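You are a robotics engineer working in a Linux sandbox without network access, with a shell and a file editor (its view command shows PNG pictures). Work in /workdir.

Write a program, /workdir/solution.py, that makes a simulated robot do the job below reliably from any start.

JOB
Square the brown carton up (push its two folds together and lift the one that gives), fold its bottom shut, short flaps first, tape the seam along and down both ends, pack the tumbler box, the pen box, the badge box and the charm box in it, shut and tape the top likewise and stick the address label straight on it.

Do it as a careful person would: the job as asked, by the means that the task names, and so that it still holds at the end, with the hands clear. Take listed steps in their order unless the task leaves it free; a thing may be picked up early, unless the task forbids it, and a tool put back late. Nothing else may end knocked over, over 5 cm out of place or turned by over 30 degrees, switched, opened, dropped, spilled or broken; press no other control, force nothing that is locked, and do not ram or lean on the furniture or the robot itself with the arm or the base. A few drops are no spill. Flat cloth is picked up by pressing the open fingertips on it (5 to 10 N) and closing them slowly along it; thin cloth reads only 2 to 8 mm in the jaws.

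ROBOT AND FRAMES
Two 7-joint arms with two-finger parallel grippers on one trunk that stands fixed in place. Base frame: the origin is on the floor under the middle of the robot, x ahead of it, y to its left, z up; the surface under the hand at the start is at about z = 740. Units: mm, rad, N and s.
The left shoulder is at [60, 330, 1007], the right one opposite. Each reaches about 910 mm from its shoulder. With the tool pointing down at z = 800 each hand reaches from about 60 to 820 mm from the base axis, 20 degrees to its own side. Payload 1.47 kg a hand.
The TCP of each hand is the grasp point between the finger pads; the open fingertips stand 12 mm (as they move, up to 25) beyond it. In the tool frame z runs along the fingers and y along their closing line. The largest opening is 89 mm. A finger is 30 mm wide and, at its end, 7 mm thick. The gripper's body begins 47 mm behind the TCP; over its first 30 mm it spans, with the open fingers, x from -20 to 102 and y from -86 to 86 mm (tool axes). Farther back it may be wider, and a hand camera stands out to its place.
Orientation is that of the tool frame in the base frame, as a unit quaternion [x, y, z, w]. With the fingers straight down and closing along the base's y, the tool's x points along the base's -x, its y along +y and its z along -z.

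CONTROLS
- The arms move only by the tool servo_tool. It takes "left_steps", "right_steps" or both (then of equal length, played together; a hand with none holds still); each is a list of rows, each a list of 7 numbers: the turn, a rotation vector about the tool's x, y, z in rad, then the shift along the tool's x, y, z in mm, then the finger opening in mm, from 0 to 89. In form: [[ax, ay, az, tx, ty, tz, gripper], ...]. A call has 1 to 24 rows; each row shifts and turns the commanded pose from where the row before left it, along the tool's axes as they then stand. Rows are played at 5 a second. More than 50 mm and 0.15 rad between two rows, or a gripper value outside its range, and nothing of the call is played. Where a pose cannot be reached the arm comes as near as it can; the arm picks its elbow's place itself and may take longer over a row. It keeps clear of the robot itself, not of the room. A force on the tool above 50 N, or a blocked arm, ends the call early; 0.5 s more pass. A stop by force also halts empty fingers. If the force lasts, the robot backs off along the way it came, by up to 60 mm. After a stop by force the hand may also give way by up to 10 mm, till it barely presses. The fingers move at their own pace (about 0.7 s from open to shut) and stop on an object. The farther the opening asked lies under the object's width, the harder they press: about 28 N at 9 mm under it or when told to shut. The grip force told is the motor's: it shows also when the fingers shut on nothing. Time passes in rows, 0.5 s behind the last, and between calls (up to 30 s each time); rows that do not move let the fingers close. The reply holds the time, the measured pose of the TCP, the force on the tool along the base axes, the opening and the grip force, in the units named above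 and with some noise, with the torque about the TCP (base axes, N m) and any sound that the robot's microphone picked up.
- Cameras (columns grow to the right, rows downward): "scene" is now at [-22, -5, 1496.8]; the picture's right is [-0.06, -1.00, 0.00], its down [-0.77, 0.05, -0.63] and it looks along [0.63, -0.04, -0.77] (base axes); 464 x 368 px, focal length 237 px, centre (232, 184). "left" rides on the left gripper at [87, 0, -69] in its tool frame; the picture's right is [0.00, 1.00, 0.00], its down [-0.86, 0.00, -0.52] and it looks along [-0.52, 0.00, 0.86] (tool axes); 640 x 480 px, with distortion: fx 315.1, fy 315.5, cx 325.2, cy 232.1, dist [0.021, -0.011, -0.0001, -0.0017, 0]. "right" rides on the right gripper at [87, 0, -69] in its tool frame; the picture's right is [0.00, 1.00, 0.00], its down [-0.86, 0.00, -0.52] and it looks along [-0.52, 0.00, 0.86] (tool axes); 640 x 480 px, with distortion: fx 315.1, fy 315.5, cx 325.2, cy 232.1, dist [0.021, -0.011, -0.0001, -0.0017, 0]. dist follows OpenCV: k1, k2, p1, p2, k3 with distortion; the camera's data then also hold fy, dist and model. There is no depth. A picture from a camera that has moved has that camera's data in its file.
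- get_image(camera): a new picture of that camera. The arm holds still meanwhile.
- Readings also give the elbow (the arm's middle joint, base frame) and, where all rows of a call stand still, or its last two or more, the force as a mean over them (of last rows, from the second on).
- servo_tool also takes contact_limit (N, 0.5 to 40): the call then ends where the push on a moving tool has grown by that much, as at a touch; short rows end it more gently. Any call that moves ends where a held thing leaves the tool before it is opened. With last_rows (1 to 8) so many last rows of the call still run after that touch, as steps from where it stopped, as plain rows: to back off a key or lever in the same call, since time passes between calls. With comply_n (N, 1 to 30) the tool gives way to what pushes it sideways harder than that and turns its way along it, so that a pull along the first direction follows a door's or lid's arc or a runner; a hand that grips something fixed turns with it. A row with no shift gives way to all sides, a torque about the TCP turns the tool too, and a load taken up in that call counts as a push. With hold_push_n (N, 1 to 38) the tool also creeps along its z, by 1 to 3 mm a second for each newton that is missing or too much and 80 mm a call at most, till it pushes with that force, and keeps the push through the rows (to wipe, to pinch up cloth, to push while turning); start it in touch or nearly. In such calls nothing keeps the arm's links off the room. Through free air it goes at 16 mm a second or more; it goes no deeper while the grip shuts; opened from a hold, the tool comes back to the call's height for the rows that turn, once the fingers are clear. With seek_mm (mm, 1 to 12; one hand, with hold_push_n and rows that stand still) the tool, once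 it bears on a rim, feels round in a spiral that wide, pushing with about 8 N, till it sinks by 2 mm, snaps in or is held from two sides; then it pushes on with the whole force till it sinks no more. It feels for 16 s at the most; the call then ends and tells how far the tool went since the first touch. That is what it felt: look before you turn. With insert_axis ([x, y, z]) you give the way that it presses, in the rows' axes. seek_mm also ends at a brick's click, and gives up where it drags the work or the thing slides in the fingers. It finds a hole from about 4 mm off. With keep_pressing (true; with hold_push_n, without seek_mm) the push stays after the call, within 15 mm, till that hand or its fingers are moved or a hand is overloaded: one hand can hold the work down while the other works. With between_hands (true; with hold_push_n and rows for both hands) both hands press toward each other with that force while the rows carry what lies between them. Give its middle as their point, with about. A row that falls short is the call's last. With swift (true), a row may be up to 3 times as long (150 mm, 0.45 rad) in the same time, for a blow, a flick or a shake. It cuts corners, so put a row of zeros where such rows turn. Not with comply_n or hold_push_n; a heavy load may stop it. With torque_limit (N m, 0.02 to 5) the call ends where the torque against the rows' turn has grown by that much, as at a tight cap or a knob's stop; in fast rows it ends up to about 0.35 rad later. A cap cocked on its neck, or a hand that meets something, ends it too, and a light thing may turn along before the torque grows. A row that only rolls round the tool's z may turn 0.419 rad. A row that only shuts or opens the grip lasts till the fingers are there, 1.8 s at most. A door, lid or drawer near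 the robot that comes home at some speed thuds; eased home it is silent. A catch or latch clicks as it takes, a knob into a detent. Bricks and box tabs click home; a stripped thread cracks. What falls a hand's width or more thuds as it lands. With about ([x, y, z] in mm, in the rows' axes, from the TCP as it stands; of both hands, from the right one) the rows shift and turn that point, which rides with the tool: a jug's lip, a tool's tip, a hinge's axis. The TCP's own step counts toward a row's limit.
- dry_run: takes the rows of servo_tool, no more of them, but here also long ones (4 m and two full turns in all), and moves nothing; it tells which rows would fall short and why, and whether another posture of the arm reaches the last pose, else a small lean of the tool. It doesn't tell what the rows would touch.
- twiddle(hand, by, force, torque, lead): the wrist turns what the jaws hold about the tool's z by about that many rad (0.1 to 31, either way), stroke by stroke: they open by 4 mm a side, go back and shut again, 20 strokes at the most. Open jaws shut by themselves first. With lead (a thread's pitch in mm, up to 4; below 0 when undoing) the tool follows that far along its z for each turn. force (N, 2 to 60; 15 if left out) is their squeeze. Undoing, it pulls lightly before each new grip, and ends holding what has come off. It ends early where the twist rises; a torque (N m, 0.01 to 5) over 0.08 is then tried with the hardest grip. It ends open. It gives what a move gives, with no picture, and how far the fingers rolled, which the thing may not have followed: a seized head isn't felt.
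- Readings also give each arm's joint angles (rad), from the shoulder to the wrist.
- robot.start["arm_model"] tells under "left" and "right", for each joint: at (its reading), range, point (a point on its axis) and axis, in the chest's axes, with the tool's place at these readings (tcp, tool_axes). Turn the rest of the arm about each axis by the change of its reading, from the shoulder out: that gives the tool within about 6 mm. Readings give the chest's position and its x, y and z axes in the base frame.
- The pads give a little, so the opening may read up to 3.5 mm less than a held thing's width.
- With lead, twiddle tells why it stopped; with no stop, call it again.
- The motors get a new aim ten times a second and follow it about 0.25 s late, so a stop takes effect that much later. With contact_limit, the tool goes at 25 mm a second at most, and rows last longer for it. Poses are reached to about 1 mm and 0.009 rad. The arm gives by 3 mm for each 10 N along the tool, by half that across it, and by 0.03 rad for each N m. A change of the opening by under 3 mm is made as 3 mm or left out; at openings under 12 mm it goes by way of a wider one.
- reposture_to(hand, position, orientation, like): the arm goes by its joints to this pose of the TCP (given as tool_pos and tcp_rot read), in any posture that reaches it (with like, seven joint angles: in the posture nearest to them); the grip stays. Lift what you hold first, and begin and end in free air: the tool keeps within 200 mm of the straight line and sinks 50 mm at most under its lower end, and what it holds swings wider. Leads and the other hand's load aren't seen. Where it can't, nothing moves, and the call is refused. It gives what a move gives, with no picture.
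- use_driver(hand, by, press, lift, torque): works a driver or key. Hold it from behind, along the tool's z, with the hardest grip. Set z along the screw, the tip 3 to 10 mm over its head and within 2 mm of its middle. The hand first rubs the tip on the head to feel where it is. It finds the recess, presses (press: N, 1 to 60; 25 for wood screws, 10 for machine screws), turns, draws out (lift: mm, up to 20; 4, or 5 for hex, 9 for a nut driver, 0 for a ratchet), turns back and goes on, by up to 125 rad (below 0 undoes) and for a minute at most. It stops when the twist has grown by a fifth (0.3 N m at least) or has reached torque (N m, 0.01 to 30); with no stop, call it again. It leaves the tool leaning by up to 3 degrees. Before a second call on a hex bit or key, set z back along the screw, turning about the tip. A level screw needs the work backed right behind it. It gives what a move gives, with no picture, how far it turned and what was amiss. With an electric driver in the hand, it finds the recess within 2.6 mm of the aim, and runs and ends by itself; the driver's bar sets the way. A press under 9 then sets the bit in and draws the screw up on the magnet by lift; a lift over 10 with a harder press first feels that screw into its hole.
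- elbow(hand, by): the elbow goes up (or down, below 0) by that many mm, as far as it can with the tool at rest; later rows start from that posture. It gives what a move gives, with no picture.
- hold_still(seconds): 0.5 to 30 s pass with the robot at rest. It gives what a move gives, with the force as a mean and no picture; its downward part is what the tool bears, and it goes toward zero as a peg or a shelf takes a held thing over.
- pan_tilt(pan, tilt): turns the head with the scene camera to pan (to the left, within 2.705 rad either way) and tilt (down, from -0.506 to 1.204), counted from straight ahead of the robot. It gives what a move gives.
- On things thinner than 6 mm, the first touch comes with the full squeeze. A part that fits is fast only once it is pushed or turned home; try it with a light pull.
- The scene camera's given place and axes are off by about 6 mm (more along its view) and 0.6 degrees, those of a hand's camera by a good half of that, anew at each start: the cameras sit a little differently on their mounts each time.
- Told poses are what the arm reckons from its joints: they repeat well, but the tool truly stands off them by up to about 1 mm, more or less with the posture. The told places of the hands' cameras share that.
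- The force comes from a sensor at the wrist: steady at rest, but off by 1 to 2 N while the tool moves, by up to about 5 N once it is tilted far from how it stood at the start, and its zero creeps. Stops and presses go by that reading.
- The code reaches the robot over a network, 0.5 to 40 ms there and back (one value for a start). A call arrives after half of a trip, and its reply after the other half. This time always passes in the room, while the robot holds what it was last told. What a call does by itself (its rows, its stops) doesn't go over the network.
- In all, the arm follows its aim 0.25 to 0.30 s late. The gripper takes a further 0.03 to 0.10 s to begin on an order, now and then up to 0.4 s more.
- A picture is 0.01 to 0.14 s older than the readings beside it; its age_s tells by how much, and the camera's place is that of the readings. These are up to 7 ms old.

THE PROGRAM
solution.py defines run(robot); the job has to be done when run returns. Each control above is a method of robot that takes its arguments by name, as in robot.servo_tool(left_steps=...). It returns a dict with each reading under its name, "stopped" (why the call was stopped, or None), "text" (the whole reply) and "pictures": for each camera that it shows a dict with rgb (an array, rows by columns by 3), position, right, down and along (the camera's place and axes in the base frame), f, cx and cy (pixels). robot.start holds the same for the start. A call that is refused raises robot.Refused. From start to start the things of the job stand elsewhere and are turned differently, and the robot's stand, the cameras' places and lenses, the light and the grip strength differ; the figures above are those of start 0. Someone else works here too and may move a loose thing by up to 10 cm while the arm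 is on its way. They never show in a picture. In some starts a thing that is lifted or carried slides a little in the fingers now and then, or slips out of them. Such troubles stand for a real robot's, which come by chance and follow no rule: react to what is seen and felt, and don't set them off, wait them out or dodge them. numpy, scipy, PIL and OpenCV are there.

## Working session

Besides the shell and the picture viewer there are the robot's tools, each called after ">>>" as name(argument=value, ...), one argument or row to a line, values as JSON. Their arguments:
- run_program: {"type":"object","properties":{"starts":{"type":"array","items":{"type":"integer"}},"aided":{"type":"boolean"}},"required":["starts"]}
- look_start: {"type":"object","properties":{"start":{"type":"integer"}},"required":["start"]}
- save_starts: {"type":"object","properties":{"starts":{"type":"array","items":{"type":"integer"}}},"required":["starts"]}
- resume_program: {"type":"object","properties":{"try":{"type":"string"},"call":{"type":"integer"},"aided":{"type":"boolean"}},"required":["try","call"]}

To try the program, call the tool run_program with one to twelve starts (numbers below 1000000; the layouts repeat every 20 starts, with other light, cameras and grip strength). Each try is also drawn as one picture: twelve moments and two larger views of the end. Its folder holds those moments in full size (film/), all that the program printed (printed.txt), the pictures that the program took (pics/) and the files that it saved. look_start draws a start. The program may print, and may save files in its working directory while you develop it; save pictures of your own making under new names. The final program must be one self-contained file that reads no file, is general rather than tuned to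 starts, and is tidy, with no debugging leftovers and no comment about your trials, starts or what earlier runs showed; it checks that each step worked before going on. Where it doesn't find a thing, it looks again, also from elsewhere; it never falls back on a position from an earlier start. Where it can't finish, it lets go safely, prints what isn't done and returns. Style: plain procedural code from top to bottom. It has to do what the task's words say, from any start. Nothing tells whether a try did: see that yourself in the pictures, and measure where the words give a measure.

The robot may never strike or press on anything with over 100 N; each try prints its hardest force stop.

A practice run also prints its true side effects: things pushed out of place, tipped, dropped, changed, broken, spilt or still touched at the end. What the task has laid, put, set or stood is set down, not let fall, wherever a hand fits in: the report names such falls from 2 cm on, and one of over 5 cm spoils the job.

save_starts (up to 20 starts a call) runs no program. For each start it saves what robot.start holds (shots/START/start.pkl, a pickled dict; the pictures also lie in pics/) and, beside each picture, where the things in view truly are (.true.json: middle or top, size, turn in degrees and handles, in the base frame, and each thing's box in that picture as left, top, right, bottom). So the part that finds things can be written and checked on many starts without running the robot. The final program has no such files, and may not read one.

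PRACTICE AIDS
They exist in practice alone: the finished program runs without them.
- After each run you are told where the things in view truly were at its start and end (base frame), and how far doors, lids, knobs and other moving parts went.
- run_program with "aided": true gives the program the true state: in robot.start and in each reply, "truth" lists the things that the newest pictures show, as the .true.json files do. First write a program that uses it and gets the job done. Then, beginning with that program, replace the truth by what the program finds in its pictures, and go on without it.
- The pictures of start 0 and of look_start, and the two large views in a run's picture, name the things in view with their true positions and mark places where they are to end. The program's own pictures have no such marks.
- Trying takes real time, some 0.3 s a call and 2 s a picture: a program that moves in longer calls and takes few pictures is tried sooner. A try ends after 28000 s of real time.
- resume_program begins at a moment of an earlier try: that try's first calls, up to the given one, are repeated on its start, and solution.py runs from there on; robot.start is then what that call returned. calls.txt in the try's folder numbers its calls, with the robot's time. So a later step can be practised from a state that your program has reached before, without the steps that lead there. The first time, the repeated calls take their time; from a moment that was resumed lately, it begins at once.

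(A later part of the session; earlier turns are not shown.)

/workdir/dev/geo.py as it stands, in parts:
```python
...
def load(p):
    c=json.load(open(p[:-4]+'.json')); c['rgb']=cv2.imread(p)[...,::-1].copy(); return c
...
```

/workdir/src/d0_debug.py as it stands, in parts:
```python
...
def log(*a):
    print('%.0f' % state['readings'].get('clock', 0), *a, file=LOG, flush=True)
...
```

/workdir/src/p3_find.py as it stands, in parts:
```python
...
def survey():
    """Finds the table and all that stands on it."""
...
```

```bash
cd /workdir/runs; for r in 050_start116 054_start116 054_start103; do echo "=== $r"; n=$(grep -n "== bridge_flaps" $r/log.txt | head -1 | cut -d: -f1); sed -n "$((n)),$((n+75))p" $r/log.txt | cut -c1-120 | sed 's/<run_tape//' | grep -v "take_gun\|SWING\|SPOT\|ELBOW\|poise" | awk '/round_corner/{exit} {print}'; done; grep -n "^" 054_start116/calls.txt | sed -n '120,150p' | cut -c1-200
```

```text
=== 050_start116
247 == bridge_flaps 928.5
250 travel<park r [ 330 -581 1019] F[0.2 0.3 0.3] w88.8  
251 take_posture<bridge_flaps l [ 327  460 1018] F[-0.4 -0.4  0.6] w0.0  
255 travel<bridge_flaps l [ 461 -162 1035] F[0.2 0.  0.5] w75.9  
260 bridge_flaps<persist l [ 458 -158  948] F[-1.   2.5 10.7] w78.0  
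260 == bear_down left 23
261 bear_down<bridge_flaps l [ 458 -158  954] F[-0.3  1.9  7.1] w77.7  
262 bear_down<bridge_flaps l [ 459 -158  950] F[-0.4  1.2 10.5] w78.0  
263 bear_down<bridge_flaps l [ 459 -159  947] F[-1.9  3.6 17. ] w79.2  
263 bear_down<bridge_flaps l [ 459 -159  946] F[-2.6  4.5 20.9] w80.1  
264 bear_down<bridge_flaps l [ 459 -159  946] F[-3.2  5.3 22.7] w80.4  
264    -> bear_down -4.4
267 travel<look r [ 548 -584 1032] F[0.2 0.8 0.3] w88.8  
293 == run_tape 928.5
297 run_tape<tape_seam r [ 664 -521  967] F[ 0.1  0.1 -3.7] w21.9 g28  
297 == roll -8
298 roll r [ 650 -498  968] F[ 2.8 -4.2 -3.8] w21.9 g28 : rip 
299 roll r [ 648 -498  968] F[ 4.4 -6.8 -3.2] w21.9 g28  
300 roll r [ 648 -498  968] F[ 5.2 -7.8 -3. ] w21.9 g28  
301 roll r [ 648 -497  981] F[ 4.  -6.8 -5. ] w21.9 g29  
302 roll r [ 648 -497  981] F[ 4.8 -8.1 -4.3] w22.5 g27  
303 roll r [ 648 -496  995] F[ 4.8 -8.  -4.7] w22.5 g28 : rip 
304 roll r [ 647 -496 1006] F[ 4.8 -8.2 -5.2] w22.5 g28 : rip 
304    -> roll -1.6
=== 054_start116
249 == bridge_flaps 928.5
252 travel<park r [ 330 -581 1020] F[0.  0.5 0.3] w88.8  
253 take_posture<bridge_flaps l [ 329  460 1019] F[-0.4 -0.3  0.5] w0.0  
258 travel<bridge_flaps l [ 461 -162 1036] F[ 0.4 -0.2  0.5] w75.9  
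263 bridge_flaps<persist l [ 457 -158  948] F[-1.3  2.8 10. ] w78.0  
263 == bear_down left 23
264 bear_down<bridge_flaps l [ 457 -158  953] F[-1.5  2.2  7.3] w77.7  
265 bear_down<bridge_flaps l [ 458 -158  950] F[-0.8  2.6 10.4] w78.0  
266 bear_down<bridge_flaps l [ 458 -158  947] F[-2.   3.3 16.9] w79.5  
267 bear_down<bridge_flaps l [ 458 -159  946] F[-2.8  4.7 21.9] w80.4  
267    -> bear_down -4.1
270 travel<look r [ 549 -585 1032] F[0.3 0.4 0.4] w88.8  
299 == run_tape 928.5
299 == touch_right_end 928.5
301 touch_right_end r [ 661 -522 1064] F[ 0.2  0.3 -4. ] w21.9 g28  
306 touch_right_end r [ 660 -523  966] F[ 0.2  0.  -3.9] w21.9 g28  
309 touch_right_end r [ 648 -501  966] F[ 0.7 -0.8 -4.1] w21.9 g27 : rip STOP stopped in row 12 (right hand): t
309    -> touch_right_end -4.6
309 == allow_for_slide -4.585266758710573
309    -> allow_for_slide -3.0
309 == roll -8.0
310 roll r [ 649 -499  968] F[ 2.2 -4.5 -3.8] w21.9 g28  
310 roll r [ 647 -498  969] F[ 4.1 -7.2 -3.1] w21.9 g28  
311 roll r [ 647 -497  968] F[ 4.1 -7.1 -3.2] w21.9 g28  
312 roll r [ 647 -496  969] F[ 3.9 -6.8 -3.5] w21.9 g28  
313 roll r [ 646 -495  969] F[ 4.2 -7.3 -3.5] w21.9 g28  
314 roll r [ 645 -494  981] F[ 4.1 -6.8 -4.8] w21.9 g28  
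315 roll r [ 644 -491  981] F[ 3.7 -5.5 -4.5] w21.9 g28  
315 roll r [ 644 -491  981] F[ 4.1 -7.3 -4.4] w21.9 g28  
316 roll r [ 644 -489  981] F[ 4.1 -6.8 -3.9] w21.9 g28 : rip 
317 roll r [ 642 -489  982] F[ 4.4 -7.  -4.3] w21.9 g28  
318 roll r [ 642 -487  995] F[ 3.7 -6.2 -4.8] w22.5 g28  
319 roll r [ 641 -484  995] F[ 3.9 -5.8 -4.3] w22.5 g28  
320 roll r [ 640 -483  995] F[ 4.1 -6.6 -3.8] w22.5 g28  
320 roll r [ 639 -482  996] F[ 4.3 -6.8 -4.1] w22.5 g27  
321 roll r [ 639 -482  996] F[ 4.4 -7.1 -3.4] w22.5 g28  
322 roll r [ 638 -480 1007] F[ 3.9 -6.5 -4.7] w22.5 g28 : rip 
323 roll r [ 637 -480 1007] F[ 4.5 -7.3 -4.4] w22.5 g28  
323    -> roll 17.7
=== 054_start103
334 == bridge_flaps 928.5
339 change_posture<change_posture r [ 330 -580 1020] F[ 0.2  0.6 -0.9] w88.8  
339 POSTURE right [ 2.1  0.8 -2.5  2.   0.7  1.5 -0.6] [ 1.3  0.8 -2.5  2.4  0.9  1.3 -2.6] 
340 take_posture<bridge_flaps l [ 330  460 1020] F[ 0.2 -0.3  0.7] w0.0  
343 travel<bridge_flaps l [ 465 -163 1036] F[ 0.1 -0.4  0.7] w75.7  
349 bridge_flaps<persist l [ 462 -157  949] F[-2.7  4.1 11.5] w78.0  
349 == bear_down left 23
350 bear_down<bridge_flaps l [ 462 -157  954] F[-1.8  2.   7.3] w77.2  
350 bear_down<bridge_flaps l [ 462 -158  950] F[-1.8  2.5 10.7] w77.6  
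351 bear_down<bridge_flaps l [ 462 -158  949] F[-1.5  3.2 18.2] w79.2  
352 bear_down<bridge_flaps l [ 462 -158  949] F[-3.8  5.5 23.6] w78.8  
352    -> bear_down -2.0
356 travel<look r [ 639 -628 1031] F[ 0.2  0.4 -1.1] w88.8  
383 == run_tape 928.5
383 == touch_right_end 928.5
386 touch_right_end r [ 668 -522 1064] F[ 0.3  0.6 -4.8] w22.0 g28  
390 touch_right_end r [ 667 -521  966] F[-0.2  0.5 -4.7] w22.0 g28  
393 touch_right_end r [ 654 -499  967] F[ 0.4 -0.4 -5. ] w22.0 g28 : rip STOP stopped in row 12 (right hand): t
393    -> touch_right_end -3.7
393 == allow_for_slide -3.6524305205208285
393    -> allow_for_slide -3.0
393 == roll -8.0
394 roll r [ 655 -498  967] F[ 2.6 -4.9 -4.5] w22.0 g28  
395 roll r [ 654 -498  968] F[ 4.5 -6.8 -4.2] w22.0 g27  
396 roll r [ 654 -497  968] F[ 4.2 -6.8 -4.3] w22.0 g28  
396 roll r [ 653 -496  968] F[ 3.9 -7.  -4.2] w22.0 g28  
397 roll r [ 652 -494  967] F[ 3.8 -6.3 -4.4] w22.0 g28  
398 roll r [ 652 -493  980] F[ 3.7 -6.9 -5.8] w22.0 g27  
399 roll r [ 651 -493  981] F[ 3.9 -7.3 -5.7] w22.4 g28  
400 roll r [ 650 -489  981] F[ 3.1 -5.  -5.2] w22.4 g28 : rip 
401 roll r [ 649 -489  981] F[ 3.9 -7.6 -4.4] w22.4 g28  
402 roll r [ 649 -488  994] F[ 3.4 -6.  -6. ] w22.4 g27  
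403 roll r [ 648 -487  994] F[ 3.9 -6.8 -5.4] w22.4 g28  
403 roll r [ 648 -486  995] F[ 4.  -7.4 -5.3] w22.4 g28  
404 roll r [ 646 -485 1006] F[ 3.8 -6.1 -5.4] w22.4 g28 : rip 
405 roll r [ 646 -484 1007] F[ 3.9 -7.2 -5.1] w22.4 g28  
406 roll r [ 646 -483 1007] F[ 4.2 -7.4 -5. ] w22.4 g28  
406    -> roll 12.9
120:120 278.6 s servo_tool
121:121 278.6 s dry_run
122:122 278.6 s get_image
123:123 280.2 s servo_tool
124:124 284.0 s servo_tool
125:125 285.1 s servo_tool
126:126 287.1 s servo_tool
127:127 289.9 s servo_tool
128:128 293.7 s reposture_to
129:129 296.1 s servo_tool
130:130 297.8 s elbow
131:131 298.8 s hold_still
132:132 301.3 s servo_tool
133:133 306.0 s servo_tool
134:134 308.9 s servo_tool
135:135 309.6 s servo_tool
136:136 310.4 s servo_tool
137:137 311.1 s servo_tool
138:138 311.9 s servo_tool
139:139 312.6 s servo_tool
140:140 313.8 s servo_tool
141:141 314.6 s servo_tool
142:142 315.3 s servo_tool
143:143 316.1 s servo_tool
144:144 316.8 s servo_tool
145:145 318.0 s servo_tool
146:146 318.7 s servo_tool
147:147 319.5 s servo_tool
148:148 320.2 s servo_tool
149:149 321.0 s servo_tool
150:150 322.1 s servo_tool
```

```bash
cd /workdir/runs; for s in 100 106 109 113 115 118; do echo "=== $s"; grep -n "held thing left\|RAISED\|thud\|passed its limit\|w0.0 g" 054_start$s/log.txt | grep -v "left hand): the held\|has shifted" | cut -c1-190; done
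```

```text
=== 100
481:814 lift_gun<tape_seam r [ 592 -386 1184] F[ 1.3  0.4 -0.1] w0.0 g23 : snap, thud STOP stopped in row 14 (right hand): the held thing left the tool; the commanded pose is now the measure
497:834 RAISED turn_gun_round RuntimeError('the tape gun lies out of reach') 
498:834 RAISED take_gun RuntimeError('the tape gun lies out of reach') 
499:834 RAISED keep_gun_at_home RuntimeError('the tape gun lies out of reach') 
540:896 RAISED turn_gun_round RuntimeError('the tape gun lies out of reach') 
541:896 RAISED take_gun RuntimeError('the tape gun lies out of reach') 
542:896 RAISED tape_seam RuntimeError('the tape gun lies out of reach') 
=== 106
383:660 RAISED touch_right_end RuntimeError("a move was stopped: stopped in row 1 (right hand): the force on the tool changed by as much as was asked; the commanded pose now lies on the row'
384:660 RAISED run_tape RuntimeError("a move was stopped: stopped in row 1 (right hand): the force on the tool changed by as much as was asked; the commanded pose now lies on the row's line,
631:1060 poise_gun<tape_seam r [ 561 -510  987] F[ 0.3 -0.3  1. ] w0.0 g23  STOP stopped in row 6 (right hand): the held thing left the tool; the commanded pose is now the measured one
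632:1060 RAISED poise_gun RuntimeError('a move was stopped: stopped in row 6 (right hand): the held thing left the tool; the commanded pose is now the measured one') 
738:1234 lift_gun<tape_seam r [ 622 -417 1167] F[-0.1 -0.4  1.1] w0.0 g21 : snap, thud STOP stopped in row 11 (right hand): the held thing left the tool; the commanded pose is now the measur
769:1287 RAISED turn_gun_round RuntimeError('the tape gun lies out of reach') 
770:1287 RAISED take_gun RuntimeError('the tape gun lies out of reach') 
771:1287 RAISED keep_gun_at_home RuntimeError('the tape gun lies out of reach') 
797:1332 RAISED tape_seam RuntimeError('the tape does not run along the seam and down both ends') 
=== 109
91:184 RAISED turn_carton RuntimeError('a move was stopped: the right arm fell short') 
193:420 RESUMED stopped in row 7 (right hand): the held thing left the tool; the comma [-0.3  1.4 -0.3]
305:598 poise_gun<tape_seam r [ 576 -381 1183] F[-0.1 -0.2  0.3] w0.0 g21  
309:605 touch_right_end<run_tape r [ 654 -522 1058] F[ 0.  -0.5  0.2] w0.0 g22  
310:609 touch_right_end<run_tape r [ 653 -521  960] F[-0.2 -0.4  0.4] w0.0 g21  
311:613 touch_right_end<run_tape r [ 632 -485  960] F[-0.1 -0.5  0.2] w0.0 g22  
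316:614 roll<run_tape r [ 630 -481  960] F[ 0.  -0.3  0.3] w0.0 g22  
317:614 roll<run_tape r [ 626 -475  960] F[ 0.  -0.4  0.2] w0.0 g21  
321:615 back_off<lift_gun r [ 629 -486  960] F[-0.2 -0.1  0.3] w0.0 g21  
322:617 back_off<lift_gun r [ 630 -487 1053] F[-0.1 -0.3  0.2] w0.0 g21  
323:621 lift_gun<tape_seam r [ 574 -380 1183] F[-0.2  1.3 -0.4] w0.0 g22  
628:1085 lift_gun<tape_seam r [ 580 -390 1182] F[-0.3  1.4 -0.2] w0.0 g20 : snap, thud STOP stopped in row 14 (right hand): the held thing left the tool; the commanded pose is now the measur
668:1176 travel<lay_gun_down r [ 490 -671  995] F[-0.2  1.2  0. ] w0.0 g21  
669:1178 lay_gun_down<keep_gun_at_home r [ 487 -670  827] F[-0.3  1.3  0. ] w0.0 g22  
847:1458 poise_gun<tape_seam r [ 499 -672  999] F[-0.1  1.8 -0.4] w0.0 g21 : thud STOP stopped in row 7 (right hand): the held thing left the tool; the commanded pose is now the measured one
848:1458 RAISED poise_gun RuntimeError('a move was stopped: stopped in row 7 (right hand): the held thing left the tool; the commanded pose is now the measured one') 
883:1542 travel<turn_gun_round r [ 452 -608 1076] F[ 0.1  0.5 -0.2] w0.0 g21  STOP stopped in row 3 (right hand): the held thing left the tool; the commanded pose is now the measured one
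900:1572 turn_gun_round<take_gun r [ 458 -888  850] F[-0.5  1.8 -1.2] w55.7  STOP stopped in row 4 (right hand): the force on the tool passed its limit at 50 N (the readings are from after t
907:1584 turn_gun_round<take_gun r [ 455 -889  864] F[ 0.4  1.3 -0.1] w55.7  STOP stopped in row 4 (right hand): the force on the tool passed its limit at 50 N (the readings are from after t
918:1598 RAISED take_gun RuntimeError('the tape gun could not be picked up') 
919:1598 RAISED keep_gun_at_home RuntimeError('the tape gun could not be picked up') 
928:1606 RAISED tape_seam RuntimeError('the tape does not run along the seam and down both ends') 
=== 113
261:491 poise_gun<tape_seam r [ 455 -566 1021] F[ 0.  -0.2  0. ] w0.0 g18 : thud STOP stopped in row 11 (right hand): the held thing left the tool; the commanded pose is now the measured one
262:491 RAISED poise_gun RuntimeError('a move was stopped: stopped in row 11 (right hand): the held thing left the tool; the commanded pose is now the measured one') 
729:1238 RAISED tape_seam RuntimeError('the tape does not run along the seam and down both ends') 
=== 115
318:583 poise_gun<tape_seam r [ 448 -573 1010] F[ 0.  -0.2  0.6] w0.0 g23 : thud STOP stopped in row 7 (right hand): the held thing left the tool; the commanded pose is now the measured one
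319:583 RAISED poise_gun RuntimeError('a move was stopped: stopped in row 7 (right hand): the held thing left the tool; the commanded pose is now the measured one') 
342:647 back_off<turn_gun_round r [ 326 -594  888] F[-0.1 -0.1  0.2] w55.6 : thud 
358:668 RAISED take_gun RuntimeError('the gun was not found') 
359:668 RAISED keep_gun_at_home RuntimeError('the gun was not found') 
396:715 RAISED take_gun RuntimeError('the gun was not found') 
397:715 RAISED tape_seam RuntimeError('the gun was not found') 
=== 118
383:672 lift_gun<tape_seam r [ 615 -365 1176] F[ 0.1 -0.3  0.1] w0.0 g22 : snap, thud STOP stopped in row 12 (right hand): the held thing left the tool; the commanded pose is now the measure
482:864 poise_gun<tape_seam r [ 657 -551  943] F[-0.1 -0.2 -0.4] w0.0 g23 : thud STOP stopped in row 5 (right hand): the held thing left the tool; the commanded pose is now the measured one
483:864 RAISED poise_gun RuntimeError('a move was stopped: stopped in row 5 (right hand): the held thing left the tool; the commanded pose is now the measured one') 
529:936 bridge_flaps<persist l [ 481 -124  951] F[1.  2.1 6.3] w76.0  STOP stopped in row 20 (left hand): the force on the tool passed its limit at 50 N (the readings are from after the
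530:936 RAISED bridge_flaps RuntimeError('a move was stopped: stopped in row 20 (left hand): the force on the tool passed its limit at 50 N (the readings are from after the stop); the comman
792:1351 RAISED tape_seam RuntimeError('the tape does not run along the seam and down both ends') 
```

```bash
cd /workdir/runs; r=054_start115; n=$(grep -n "== take_gun" $r/log.txt | sed -n 3p | cut -d: -f1); sed -n "$n,$((n+45))p" $r/log.txt | cut -c1-190; ls $r $r/film | tr '\n' ' '
```

```text
563 == take_gun
566 travel<look r [ 441 -528 1032] F[-0.1 -0.4  0.3] w88.4  
566 SPOT v23 gun [ 486.2 -552. ] 10.7 form 0 clear 
571 SWING right [-0.4 -0.5 -0.1  2.5 -0.1  0.7  0.1] [-0.7 -0.4  0.   2.5  0.9  0.6  1.8] True
572 travel<take_gun r [ 431 -580  913] F[ 0.  -0.3  0. ] w55.6  
574 take_gun<tape_seam r [ 430 -580  828] F[ 0.1 -0.2  0.3] w55.6  
577 take_gun<tape_seam r [ 443 -576  773] F[-0.2 -0.4  0.1] w55.6  
578 set_jaws<take_gun r [ 443 -576  773] F[0.9 0.8 2. ] w22.0  
581 take_gun<tape_seam r [ 444 -577  823] F[-0.1  0.  -4.1] w22.0  
581 == poise_gun 928.5
583 poise_gun<tape_seam r [ 448 -573 1010] F[ 0.  -0.2  0.6] w0.0 g23 : thud STOP stopped in row 7 (right hand): the held thing left the tool; the commanded pose is now the measured one
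583 RAISED poise_gun RuntimeError('a move was stopped: stopped in row 7 (right hand): the held thing left the tool; the commanded pose is now the measured one') 
583 == lift_gun 928.5
583 == lay_gun_down
584 set_jaws<release r [ 448 -573 1009] F[ 0.  -0.1  0.2] w56.0 g0  
585 back_off<lay_gun_down r [ 434 -574 1024] F[-0.1 -0.2  0.3] w56.0  
586 back_off<lay_gun_down r [ 435 -574 1024] F[-0.2 -0.3  0.4] w56.0  
588 back_off<tape_seam l [ 464 -162 1049] F[-0.1  0.7  0.4] w76.0  
588 == keep_gun_at_home
593 travel<park l [ 330  460 1019] F[0.1 0.  0.5] w76.0  
598 travel<look r [ 433 -526 1032] F[-0.3 -0.4  0.3] w88.8  
598 SPOT v25 gun [ 446.7 -588.7] 62.1 form 1 clear true [447.0, -594.0, 767.0] 61.0
598 == take_gun
602 travel<look r [ 404 -560 1032] F[-0.1 -0.5  0.1] w88.8  
602 SPOT v26 gun [ 444.8 -590.8] 62.0 form 1 clear true [447.0, -594.0, 767.0] 61.0
602 == turn_gun_round
608 travel<turn_gun_round r [ 365 -708  879] F[0. 0. 0.] w56.0  
610 turn_gun_round<take_gun r [ 368 -700  815] F[0.5 0.2 0.1] w56.0  
612 turn_gun_round<take_gun r [ 373 -690  772] F[0.5 0.1 0.3] w56.0  
613 set_jaws<turn_gun_round r [ 373 -690  772] F[ 0.6 -0.9  0.3] w22.0  
621 turn_gun_round<take_gun r [ 378 -683 1079] F[-0.1  0.7 -4.4] w22.0 g28  
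625 travel<turn_gun_round r [ 613 -543 1048] F[ 0.   0.2 -3.8] w22.0 g28  
643 turn_gun_round<take_gun r [ 372 -585  789] F[ 0.1  0.  -4. ] w22.0 g29  STOP stopped in row 19 (right hand): the force on the tool changed by as much as was asked; the commanded pose now
645 set_jaws<release r [ 371 -585  788] F[-0.9 -0.1  0.8] w55.6  
647 back_off<turn_gun_round r [ 326 -594  888] F[-0.1 -0.1  0.2] w55.6 : thud 
648 travel<look r [ 430 -527 1031] F[-0.3 -0.3  0.2] w88.8  
648 SPOT v28 gun None 
648 SPOT v29 gun None 
652 travel<look l [ 594  200 1031] F[0.3 0.5 0.5] w88.8  
652 SPOT v30 gun None 
655 travel<look l [ 347  206 1032] F[0.3 0.3 0.3] w88.8  
655 SPOT v31 gun None 
658 travel<look r [ 594 -198 1033] F[0.2 0.3 0.3] w88.8  
658 SPOT v32 gun None 
660 travel<look r [ 346 -205 1031] F[0.3 0.  0.1] w88.8  
660 SPOT v33 gun None 
054_start115: at0030_survey.pkl at0032_choose_work_place.pkl at0094_square_up.pkl at0159_stand_carton.pkl at0245_fold_flaps.pkl calls.txt film film.png log.txt pics printed.txt solution.py v01.json v01.png v02.json v02.png v03.json v03.png v04.json v04.png v05.json v05.png v06.json v06.png v07.json v07.png v08.json v08.png v09.json v09.png v10.json v10.png v11.json v11.png v12.json v12.png v13.json v13.png v14.json v14.png v15.json v15.png v16.json v16.png v17.json v17.png v18.json v18.png v19.json v19.png v20.json v20.png v21.json v21.png v22.json v22.png v23.json v23.png v24.json v24.png v25.json v25.png v26.json v26.png v27.json v27.png v28.json v28.png v29.json v29.png v30.json v30.png v31.json v31.png v32.json v32.png v33.json v33.png v34.json v34.png v35.json v35.png v36.json v36.png v37.json v37.png v38.json v38.png v39.json v39.png v40.json v40.png v41.json v41.png v42.json v42.png v43.json v43.png v44.json v44.png  054_start115/film: 00_0s.png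 01_19s.png 02_59s.png 03_94s.png 04_122s.png 05_189s.png 06_242s.png 07_334s.png 08_414s.png 09_519s.png 10_683s.png 11_721s.png 
```

```bash
cd /workdir/runs; sed -n '478,499p' 054_start100/log.txt | cut -c1-150; echo; sed -n '738,771p' 054_start106/log.txt | cut -c1-150; echo; sed -n '847,918p' 054_start109/log.txt | cut -c1-150; cat ../dev/mont.py
```

```text
808 == lift_gun 928.5
809 back_off<lift_gun r [ 650 -480  982] F[ 1.3  0.2 -5.2] w22.0 g28  
811 back_off<lift_gun r [ 650 -480 1060] F[ 1.  -0.2 -5.5] w22.0 g28  
814 lift_gun<tape_seam r [ 592 -386 1184] F[ 1.3  0.4 -0.1] w0.0 g23 : snap, thud STOP stopped in row 14 (right hand): the held thing left the tool; t
814 == lay_gun_down
816 set_jaws<release r [ 592 -386 1184] F[ 1.1  0.2 -0.1] w56.1 g0  
816 back_off<lay_gun_down r [ 577 -389 1196] F[1.3 0.1 0. ] w56.1  
818 back_off<lay_gun_down r [ 577 -389 1196] F[1.3 0.1 0. ] w56.1  
820 back_off<tape_seam l [ 457 -161 1050] F[0.1 0.2 0.4] w75.7  
820 == keep_gun_at_home
822 travel<look r [ 435 -566 1030] F[ 0.4 -0.1  0.4] w88.9  
822 SPOT v31 gun [ 722.5 -488.8] 108.7 form 0 UNCLEAR 
829 travel<park l [ 329  460 1022] F[-0.1  0.5 -0.1] w75.7  
831 travel<look r [ 672 -476 1031] F[ 0.6 -0.1  0. ] w88.9  
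831 SPOT v32 gun [ 728.5 -487.7] 110.4 form 0 clear true [725.0, -490.0, 769.0] 110.0
831 == take_gun
834 travel<look r [ 678 -476 1031] F[0.5 0.1 0.4] w88.9  
834 SPOT v33 gun [ 728.6 -486.7] 110.2 form 0 clear true [725.0, -490.0, 769.0] 110.0
834 == turn_gun_round
834 RAISED turn_gun_round RuntimeError('the tape gun lies out of reach') 
834 RAISED take_gun RuntimeError('the tape gun lies out of reach') 
834 RAISED keep_gun_at_home RuntimeError('the tape gun lies out of reach') 

1234 lift_gun<tape_seam r [ 622 -417 1167] F[-0.1 -0.4  1.1] w0.0 g21 : snap, thud STOP stopped in row 11 (right hand): the held thing left the tool; 
1234 == lay_gun_down
1235 set_jaws<release r [ 622 -417 1167] F[ 0.  -0.3  1.1] w55.8 g0  
1236 back_off<lay_gun_down r [ 608 -422 1180] F[-0.4 -0.8  1.1] w55.8  
1237 back_off<lay_gun_down r [ 609 -422 1180] F[-0.2 -0.4  1.1] w55.8  
1239 back_off<tape_seam l [ 482 -163 1051] F[-0.6 -1.5 -0.5] w76.2  
1239 == keep_gun_at_home
1243 change_posture<change_posture l [ 331  459 1021] F[ 1.1  0.  -1.2] w76.2  
1243 POSTURE left [-0.1  0.2  1.1  2.1  0.6 -0.  -0.9] [ 0.5 -1.3 -0.7  2.7 -0.7  1.3 -0.9] 
1245 travel<look r [ 556 -483 1031] F[ 0.5 -0.2  1.1] w88.7  
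1245 SPOT v56 gun [ 630.5 -663.2] 143.5 form 1 UNCLEAR true [636.0, -662.0, 767.0] 142.0
1250 travel<look r [ 586 -637 1030] F[0.4 0.2 0.3] w88.7  
1250 SPOT v57 gun [ 631.  -665.4] 142.6 form 1 clear true [636.0, -662.0, 767.0] 142.0
1250 == take_gun
1253 travel<look r [ 587 -639 1032] F[ 0.5 -0.3  0.8] w88.7  
1253 SPOT v58 gun [ 631.4 -664.4] 142.6 form 1 clear true [636.0, -662.0, 767.0] 142.0
1253 == turn_gun_round
1258 travel<turn_gun_round r [ 667 -711  868] F[ 0.8 -0.6  0.9] w55.8  
1259 turn_gun_round<take_gun r [ 694 -733  812] F[ 0.6 -0.6  1.1] w55.8  
1262 turn_gun_round<take_gun r [ 710 -747  772] F[ 0.6 -0.5  1.1] w55.8  
1263 set_jaws<turn_gun_round r [ 712 -746  772] F[0.1 0.2 1. ] w22.1  
1274 turn_gun_round<take_gun r [ 552 -643 1080] F[ 0.4  0.  -4.1] w22.1 g28  
1276 travel<turn_gun_round r [ 733 -539 1048] F[ 0.  -0.1 -3.3] w22.1 g28  
1278 turn_gun_round<take_gun r [ 734 -539 1038] F[ 0.2 -0.5 -1.4] w22.1 g27  STOP stopped in row 3 (right hand): the force on the tool changed by as m
1280 set_jaws<release r [ 733 -539 1037] F[ 0.3 -0.2  0.8] w55.8  
1282 back_off<turn_gun_round r [ 688 -530 1137] F[ 0.2 -0.3  0.5] w55.8  
1284 travel<look r [ 556 -482 1031] F[ 0.3 -0.2  0.8] w88.7  
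1284 SPOT v60 gun [ 781.8 -686. ] 100.7 form 0 UNCLEAR true [787.0, -629.0, 767.0] -114.0
1287 travel<look r [ 718 -654 1025] F[ 0.8 -0.1  1. ] w88.7  
1287 SPOT v61 gun [ 790.2 -632.3] 246.3 form 1 clear true [787.0, -629.0, 767.0] -114.0
1287 == turn_gun_round
1287 RAISED turn_gun_round RuntimeError('the tape gun lies out of reach') 
1287 RAISED take_gun RuntimeError('the tape gun lies out of reach') 
1287 RAISED keep_gun_at_home RuntimeError('the tape gun lies out of reach') 

1458 poise_gun<tape_seam r [ 499 -672  999] F[-0.1  1.8 -0.4] w0.0 g21 : thud STOP stopped in row 7 (right hand): the held thing left the tool; the co
1458 RAISED poise_gun RuntimeError('a move was stopped: stopped in row 7 (right hand): the held thing left the tool; the commanded pose is now the mea
1458 == lift_gun 928.5
1458 == lay_gun_down
1459 set_jaws<release r [ 499 -672 1000] F[-0.2  1.8 -0.4] w56.1 g0  
1460 back_off<lay_gun_down r [ 485 -670 1014] F[-0.3  2.  -0.6] w56.1  
1461 back_off<lay_gun_down r [ 485 -670 1014] F[-0.2  2.  -0.5] w56.1  
1463 back_off<tape_seam l [ 452 -161 1048] F[-0.2  0.7  0.3] w77.2  
1463 == keep_gun_at_home
1468 travel<look r [ 496 -629 1031] F[ 0.1  1.3 -0.2] w88.9  
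1468 SPOT v68 gun [ 344.6 -741.1] 177.1 form 1 UNCLEAR 
1473 travel<look r [ 316 -699 1031] F[ 0.5  1.2 -0.1] w88.9  
1473 SPOT v69 gun [ 523.9 -779.5] 357.2 form 1 clear 
1478 travel<look r [ 473 -784 1032] F[-0.1  1.4 -0.5] w88.9  
1478 SPOT v70 gun [ 527.  -779.9] -3.1 form 1 clear true [525.0, -783.0, 768.0] -4.0
1478 == take_gun
1484 travel<look r [ 490 -744 1032] F[0.3 1.3 0. ] w88.9  
1484 SPOT v71 gun [ 526.3 -778.8] 356.2 form 1 clear true [524.0, -782.0, 767.0] -5.0
1484 == turn_gun_round
1491 travel<turn_gun_round r [ 386 -753  878] F[ 0.2  1.2 -0.4] w56.1  
1493 turn_gun_round<take_gun r [ 398 -750  816] F[ 0.   1.2 -0.1] w56.1  
1495 turn_gun_round<take_gun r [ 410 -751  772] F[-0.2  1.1 -0.2] w56.1  
1496 set_jaws<turn_gun_round r [ 409 -751  772] F[-0.2  0.6 -0.2] w22.0  
1504 turn_gun_round<take_gun r [ 415 -754 1079] F[ 0.1  0.3 -4.4] w22.0 g26  
1510 travel<turn_gun_round r [ 668 -688 1049] F[-0.3  1.6 -4.1] w22.0 g26  
1516 turn_gun_round<take_gun r [ 566 -676  994] F[-0.8  1.6 -2.2] w22.0 g26  STOP stopped in row 15 (right hand): the force on the tool changed by as 
1517 set_jaws<release r [ 568 -677  995] F[-0.1  1.5 -0.4] w55.7  
1519 back_off<turn_gun_round r [ 519 -672 1094] F[-0.2  1.5 -0.4] w55.7  
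1520 travel<look r [ 497 -629 1033] F[-0.1  1.8 -0.4] w88.9  
1520 SPOT v73 gun [ 537.8 -608.1] 3.1 form 1 clear true [537.0, -612.0, 767.0] 2.0
1520 == turn_gun_round
1528 travel<turn_gun_round r [ 398 -600  879] F[-0.1  1.3 -0.3] w55.7  
1530 turn_gun_round<take_gun r [ 411 -596  817] F[-0.2  1.1  0. ] w55.7  
1532 turn_gun_round<take_gun r [ 422 -595  774] F[-0.1  1.   0. ] w55.7  
1533 set_jaws<turn_gun_round r [ 422 -596  773] F[-0.5  0.1 -0.3] w22.0  
1541 turn_gun_round<take_gun r [ 426 -598 1080] F[ 0.1  0.7 -4.2] w22.0 g26  
1542 travel<turn_gun_round r [ 452 -608 1076] F[ 0.1  0.5 -0.2] w0.0 g21  STOP stopped in row 3 (right hand): the held thing left the tool; the comman
1543 set_jaws<release r [ 453 -608 1076] F[0.  0.6 0. ] w55.7  
1546 back_off<turn_gun_round r [ 451 -602 1186] F[ 0.2  0.5 -0.2] w55.7  
1550 travel<look r [ 496 -630 1032] F[0.  1.6 0. ] w88.4  
1550 SPOT v75 gun [ 388.8 -805. ] 140.4 form 1 clear 
1554 travel<look r [ 360 -763 1032] F[ 0.6  1.6 -0.2] w88.4  
1554 SPOT v76 gun [ 384.3 -807.8] 138.8 form 1 clear true [389.0, -808.0, 767.0] 137.0
1554 == turn_gun_round
1558 travel<turn_gun_round r [ 444 -881  882] F[0.  1.2 0. ] w55.7  
1560 turn_gun_round<take_gun r [ 460 -889  824] F[-4.9 18.1  6.9] w55.7  
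1561 turn_gun_round<take_gun r [ 462 -889  817] F[-0.6  1.4 -1.1] w55.7  STOP stopped in row 1 (right hand): the force on the tool changed by as much 
1562 set_jaws<release r [ 463 -890  818] F[-0.6  3.3 -0.8] w55.7  
1564 back_off<turn_gun_round r [ 444 -870  924] F[0.  1.  0.2] w55.7  
1566 travel<look r [ 359 -768 1034] F[ 0.2  1.2 -0.1] w88.4  
1566 SPOT v78 gun [ 384.7 -807.3] 138.6 form 1 clear true [389.0, -808.0, 767.0] 137.0
1566 == turn_gun_round
1571 travel<turn_gun_round r [ 447 -880  881] F[ 0.1  5.2 -0.4] w55.7  
1572 turn_gun_round<take_gun r [ 458 -888  850] F[-0.5  1.8 -1.2] w55.7  STOP stopped in row 4 (right hand): the force on the tool passed its limit at
1574 set_jaws<release r [ 458 -889  853] F[ 0.3  1.4 -0.1] w55.7  
1576 back_off<turn_gun_round r [ 440 -869  960] F[ 0.2  0.9 -0.3] w55.7  
1578 travel<look r [ 356 -767 1037] F[-0.1  1.1  0.3] w88.9  
1578 SPOT v80 gun [ 384.6 -807.6] 138.6 form 1 clear true [389.0, -808.0, 767.0] 137.0
1578 == turn_gun_round
1582 travel<turn_gun_round r [ 443 -881  883] F[-1.2  3.9 -1.3] w55.7  
1584 turn_gun_round<take_gun r [ 455 -889  864] F[ 0.4  1.3 -0.1] w55.7  STOP stopped in row 4 (right hand): the force on the tool passed its limit at
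1584 set_jaws<release r [ 455 -888  864] F[ 0.   2.6 -0.9] w55.7  
1586 back_off<turn_gun_round r [ 437 -870  969] F[ 0.2  1.  -0.4] w55.7  
1588 travel<look r [ 359 -766 1034] F[0.3 1.  0. ] w88.4  
1588 SPOT v82 gun [ 384.1 -807.1] 138.7 form 1 clear true [389.0, -808.0, 767.0] 137.0
1588 == turn_gun_round
1592 travel<turn_gun_round r [ 445 -879  880] F[-1.1  4.8 -0.1] w55.7  
1594 turn_gun_round<take_gun r [ 460 -889  825] F[-4.4 18.9  8.5] w55.7  
1595 turn_gun_round<take_gun r [ 461 -889  821] F[ 0.1  1.3 -1.3] w55.7  STOP stopped in row 1 (right hand): the force on the tool changed by as much 
1596 set_jaws<release r [ 461 -890  823] F[-0.4  2.   0.2] w55.7  
1598 back_off<turn_gun_round r [ 444 -870  929] F[-0.1  0.8 -0.7] w55.7  
1598 RAISED take_gun RuntimeError('the tape gun could not be picked up') 
import sys,cv2,numpy as np,os
# usage: mont.py out cols scale flip files...
out,cols,sc,flip=sys.argv[1],int(sys.argv[2]),float(sys.argv[3]),int(sys.argv[4])
ims=[]
for f in sys.argv[5:]:
    a=cv2.imread(f)
    if flip and a.shape[1]==640: a=a[::-1,::-1].copy()
    a=cv2.resize(a,(int(640*sc),int(480*sc)),interpolation=cv2.INTER_CUBIC if sc>1 else cv2.INTER_AREA)
    cv2.putText(a,os.path.basename(f)[:-4],(4,16),0,0.5,(0,255,255),1)
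    ims.append(a)
while len(ims)%cols: ims.append(np.zeros_like(ims[0]))
cv2.imwrite(out,np.vstack([np.hstack(ims[i:i+cols]) for i in range(0,len(ims),cols)]))
```

```bash
cd /workdir/runs; python3 ../dev/mont.py ../tmp/m.png 3 0.8 0 054_start115/v26.png 054_start115/v27.png 054_start115/v28.png 054_start115/film/10_683s.png 054_start109/v76.png 054_start109/v77.png 054_start109/film/11*.png 054_start100/v33.png 054_start106/v61.png; cat 054_start115/v29.json | head -c 300; ls 054_start109/film
```

```text
{"position": [-24.8, 5.5, 1493.1], "right": [0.0706, -0.9975, 0.0], "down": [-0.7996, -0.0566, -0.5979], "along": [0.5964, 0.0422, -0.8016], "f": 194.5, "cx": 232.0, "cy": 184.0, "age_s": 0.037, "camera": "scene"}00_0s.png
01_46s.png
02_87s.png
03_156s.png
04_260s.png
05_366s.png
06_566s.png
07_741s.png
08_914s.png
09_1127s.png
10_1322s.png
11_1612s.png
```

View /workdir/tmp/m.png

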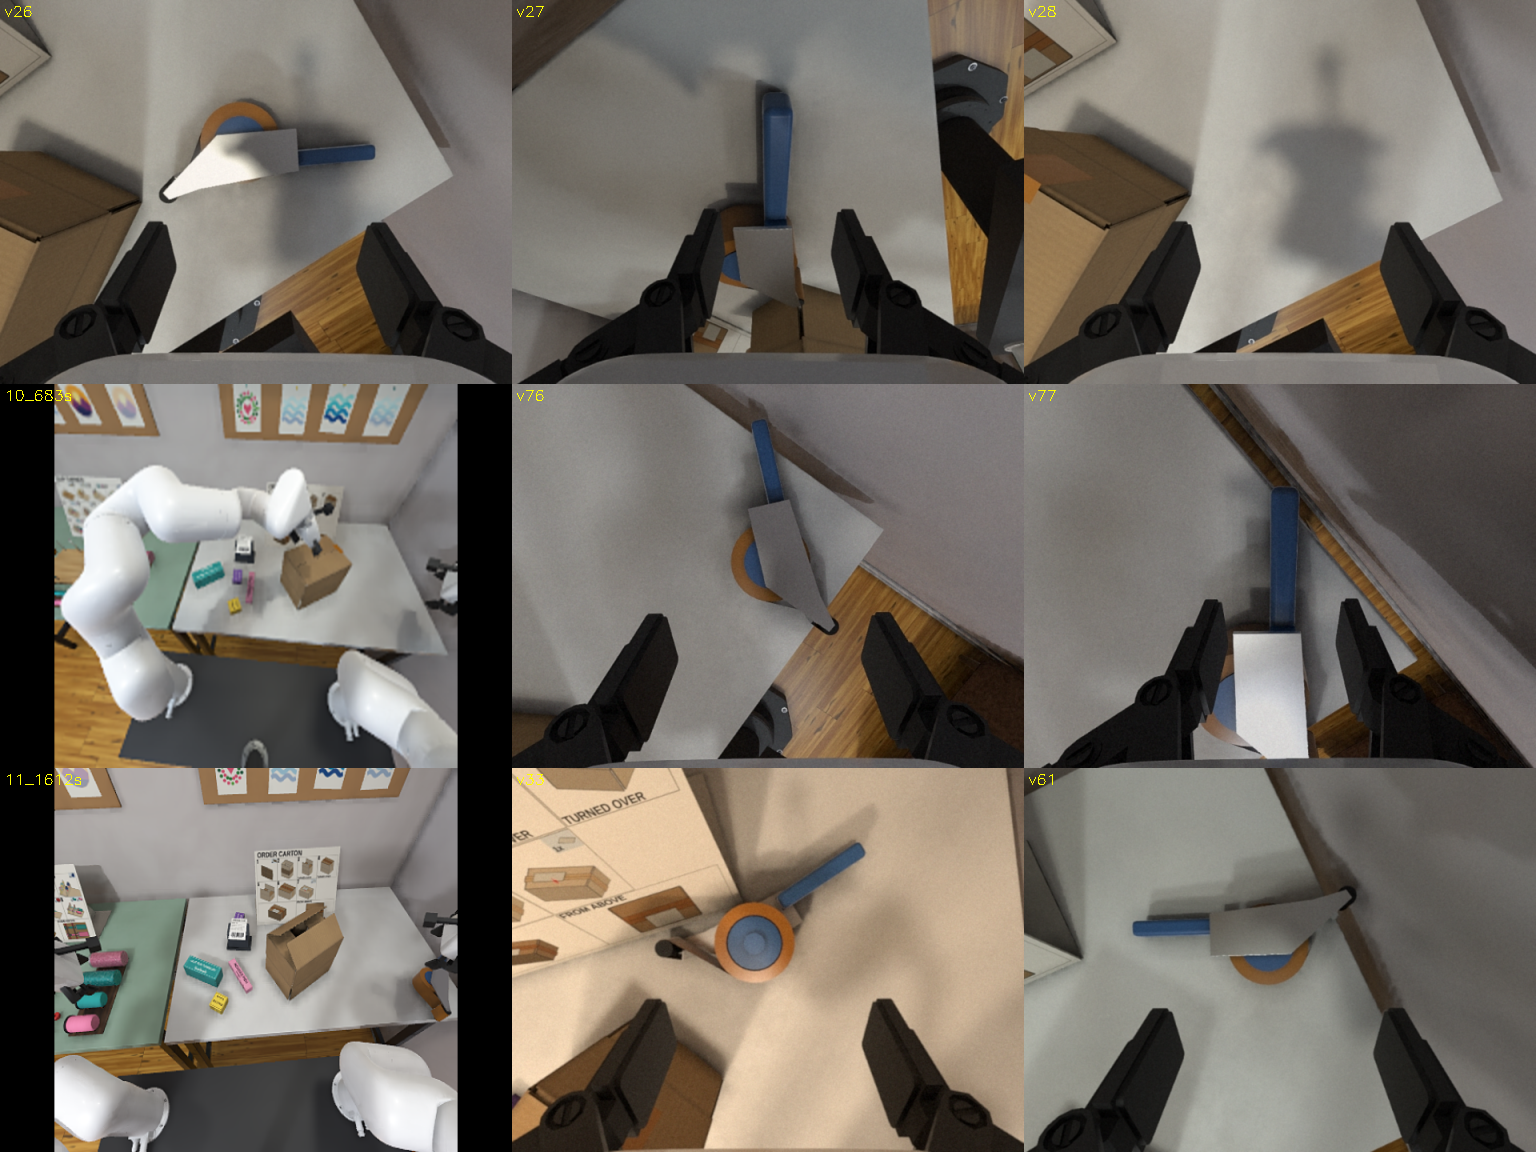

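```bash
cd /workdir/runs; python3 - <<'E'
import glob,re,pickle
for f in sorted(glob.glob('04[6-9]*/log.txt')+glob.glob('05*/log.txt')):
    L=open(f).read().split('\n'); had=False; out=[]
    for i,l in enumerate(L):
        m=re.search(r' r \[\s*(\S+)\s+(\S+)\s+(\S+)\] F\[.*?\] w([\d.]+) g(\d+)',l)
        if m:
            w=float(m[4])
            if had and w<5:
                nxt=[x for x in L[i:i+60] if 'SPOT' in x and ' gun ' in x and ' clear' in x][:1]
                print(f[:12], l.split()[0], l.split()[1][:22], m[1],m[2],m[3], '->', re.sub(r'.*gun ','',nxt[0]) if nxt else None)
            had=18<w<30
    
for s in (100,106,109,113,115,118):
    d=pickle.load(open(glob.glob('054_start%d/at*survey.pkl'%s)[0],'rb')); print(s,d[0]['table'],d[0]['gun home']['at'].round(),round(d[0]['gun home']['turn']))
E
sed -n '515,532p' 054_start118/log.txt | cut -c1-170; grep -n "SPOT.*carton\|RAISED\|== " 054_start114/log.txt | tail -32 | cut -c1-120 | grep -v "roll\|allow"; sed -n '78,92p' 054_start109/log.txt | cut -c1-250
```

```text
046_start106 982 lay_gun_down<tape_seam 566 -514 902 -> [ 416.9 -728.1] 239.3 form 0 clear true [507.0, -575.0, 767.0] 61.0
050_start113 416 lay_gun_down<tape_seam 540 -672 978 -> None
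050_start118 451 travel<lay_gun_down 654 -538 1001 -> [ 440.  -441.9] 328.5 form 0 clear true [440.0, -438.0, 769.0] -32.0
050_start118 582 lower<lay_gun_down 658 -551 815 -> [ 712.9 -521.7] 27.5 form 0 clear true [709.0, -520.0, 769.0] 27.0
053_start109 88 lay_gun_down<run 491 -669 923 -> [ 524.2 -776.2] -14.5 form 1 clear true [529.0, -768.0, 786.0] -16.0
054_start100 814 lift_gun<tape_seam 592 -386 1184 -> [ 728.5 -487.7] 110.4 form 0 clear true [725.0, -490.0, 769.0] 110.0
054_start106 1234 lift_gun<tape_seam 622 -417 1167 -> [ 631.  -665.4] 142.6 form 1 clear true [636.0, -662.0, 767.0] 142.0
054_start109 598 poise_gun<tape_seam 576 -381 1183 -> [ 421.  -629.7] 116.7 form 1 clear true [423.0, -629.0, 767.0] 115.0
054_start109 1085 lift_gun<tape_seam 580 -390 1182 -> [ 705.3 -505.9] 102.8 form 0 clear 
054_start109 1176 travel<lay_gun_down 490 -671 995 -> [ 633.1 -821.5] 0.8 form 0 clear true [634.0, -824.0, 769.0] 0.0
054_start109 1542 travel<turn_gun_round 452 -608 1076 -> [ 388.8 -805. ] 140.4 form 1 clear 
054_start118 672 lift_gun<tape_seam 615 -365 1176 -> [ 568.5 -496.5] 144.9 form 1 clear true [575.0, -493.0, 767.0] 144.0
100 (np.float64(236.0), np.float64(376.0)) [ 479. -594.  740.] 11
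106 (np.float64(392.0), np.float64(468.0)) [ 606. -498.  740.] -11
109 (np.float64(236.0), np.float64(328.0)) [ 538. -659.  740.] 354
113 (np.float64(252.0), np.float64(324.0)) [ 588. -654.  740.] 4
115 (np.float64(244.0), np.float64(416.0)) [ 477. -550.  740.] 10
118 (np.float64(392.0), np.float64(432.0)) [ 681. -514.  740.] 32
912 == is_taped 928.5
918 travel<park l [ 328  460 1020] F[ 0.3 -0.8  0.7] w75.3  
920 travel<look r [ 472 -202 1139] F[ 0.2 -0.5 -0.3] w88.7  
920 SPOT v43 carton [ 521.3 -192.4] 118.6 form 0 clear true [ 523.  -191.5  876. ] 118.0 kbf=90 kw=89 fbf=90 ftf=0 lbf=90 ltf=0 lw=91 rbf=90 rw=91
920 == tape_share
920    -> tape_share 0.3
920    -> is_taped False
920 == centre_carton 928.5
920 == bridge_flaps 928.5
924 travel<park r [ 330 -578 1020] F[ 0.6 -0.4 -0.3] w88.7  
924 take_posture<bridge_flaps l [ 329  460 1020] F[ 0.1 -0.7  0.5] w75.3  
929 SWING left [-2.7  1.3  2.5  2.7 -0.7  1.3 -0.9] [ 0.6  0.2  0.2  1.2  0.1  1.2 -0.3] True
931 travel<bridge_flaps l [ 484 -123 1035] F[-0.2 -0.5  0.8] w75.3  
932 ELBOW left [ 130.   270.1 1290. ] [ 130.   270.1 1290. ] [0.6, 0.14, 0.2, 1.87, 0.19, 0.64, -0.41]
936 bridge_flaps<persist l [ 481 -124  951] F[1.  2.1 6.3] w76.0  STOP stopped in row 20 (left hand): the force on the tool passed its limit at 50 N (the readings are fro
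936 RAISED bridge_flaps RuntimeError('a move was stopped: stopped in row 20 (left hand): the force on the tool passed its limit at 50 N (the readings are from after the s
938 back_off<persist l [ 479 -128 1048] F[ 0.2 -0.5  0.3] w75.3  
940 back_off<persist r [ 330 -577 1120] F[ 0.1 -0.3 -0.1] w88.7  
286:504 == hold_beside_seam 928.5
289:507 == bear_down left 22
302:516 RAISED run_tape RuntimeError('the gun or the carton has shifted') 
303:516 == lift_gun 928.5
307:521 == lay_gun_down
311:530 == lower right
319:542 == keep_gun_at_home
322:547 == is_taped 928.5
325:557 SPOT v21 carton [435.  -98.2] 123.1 form 0 clear true [436.5 -95.  876. ] 123.0 kbf=89 kw=92 fbf=88 ftf=0 lbf=90
327:559 SPOT v22 carton [ 651.7 -678.4] 60.1 form 0 UNCLEAR true [436.5 -95.  876. ] 123.0 kbf=89 kw=92 fbf=88 ftf=0 lbf
329:564 SPOT v23 carton None 
330:564 SPOT v24 carton None 
332:568 SPOT v25 carton [439.8 -98. ] 123.2 form 0 UNCLEAR 
335:577 SPOT v26 carton [ 658.  -679.8] 64.0 form 0 UNCLEAR true [436.5 -95.  876. ] 123.0 kbf=89 kw=92 fbf=88 ftf=0 lbf
337:582 SPOT v27 carton None 
339:585 SPOT v28 carton [1041.9  283.1] 105.0 form 0 UNCLEAR 
341:589 SPOT v29 carton None 
343:593 SPOT v30 carton [449.5 -90.6] 116.0 form 0 UNCLEAR 
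346:601 SPOT v31 carton [1010.7 -226.8] 76.3 form 0 UNCLEAR true [436.5 -95.  876. ] 123.0 kbf=89 kw=92 fbf=88 ftf=0 lbf
347:601 SPOT v32 carton [1010.  -226.6] 76.7 form 0 UNCLEAR true [436.5 -95.  876. ] 123.0 kbf=89 kw=92 fbf=88 ftf=0 lbf
348:601 SPOT v33 carton [1010.7 -227. ] 76.3 form 0 UNCLEAR true [436.5 -95.  876. ] 123.0 kbf=89 kw=92 fbf=88 ftf=0 lbf
350:604 SPOT v34 carton None true [436.5 -95.  876. ] 123.0 kbf=89 kw=92 fbf=88 ftf=0 lbf=90 lw=88 rbf=90 rtf=0 rw=88
352:607 SPOT v35 carton None 
354:610 SPOT v36 carton [ 431.5 -168.1] 52.5 form 0 UNCLEAR 
356:614 SPOT v37 carton [432.  -94.8] 122.4 form 0 clear true [436.5 -95.  876. ] 123.0 kbf=89 kw=92 fbf=88 ftf=0 lbf=90
358:616 SPOT v38 carton None true [436.5 -95.  876. ] 123.0 kbf=89 kw=92 fbf=88 ftf=0 lbf=90 ltf=0 lw=88 rbf=90 rw=88
359:616 RAISED is_taped RuntimeError('the carton was not found') 
360:616 RAISED tape_seam RuntimeError('the carton was not found') 
361:616 == let_go
146 CANNOT right ease -0.01 [2.14, -1.53, -2.02, 0.4, -0.03, 2.09, -2.68] 9 every row is in reach
148 change_posture<change_posture r [ 536 -554 1015] F[ 0.5 -1.3  0.7] w44.9  
155 change_posture<change_posture r [ 570 -589  882] F[ 0.  -1.5  1.1] w44.9  
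155 POSTURE right [ 2.1 -1.5 -2.   0.4 -0.   2.1 -2.7] [ 2.1 -1.5 -2.   0.5 -0.1  2.  -2.7] 
155 CANNOT right ease 0.02 [2.09, -1.5, -1.99, 0.51, -0.05, 2.04, -2.67] 9 every row is in reach
156 change_posture<change_posture r [ 536 -555 1017] F[ 0.2 -1.1  0.9] w44.9  
164 change_posture<change_posture r [ 570 -588  879] F[ 0.7 -1.1  0.7] w44.9  
164 POSTURE right [ 2.1 -1.5 -2.   0.5 -0.1  2.  -2.7] [ 2.1 -1.5 -2.   0.4 -0.   2.1 -2.7] 
164 CANNOT right ease -0.04 [2.13, -1.52, -2.04, 0.44, -0.02, 2.08, -2.68] 9 every row is in reach
165 change_posture<change_posture r [ 536 -554 1016] F[ 0.  -1.3  0.7] w44.9  
184 change_posture<change_posture r [ 469 -488 1230] F[ 0.  -1.2  0.6] w44.9  STOP the right arm fell short
184    joints [[-0.48, 0.68, -0.8, 0.59, 1.37, 2.67, 3.08]] [array([ 572.3, -588.8,  881.1])] 25]
184 POSTURE right [ 2.1 -1.5 -2.   0.4 -0.   2.1 -2.7] [-0.5  0.7 -0.8  0.6  1.4  2.7  3.1] the right arm fell short
184 RAISED turn_carton RuntimeError('a move was stopped: the right arm fell short') 
186 back_off<persist l [ 478 -250  980] F[ 0.3 -0.2 -0.2] w45.1  
```

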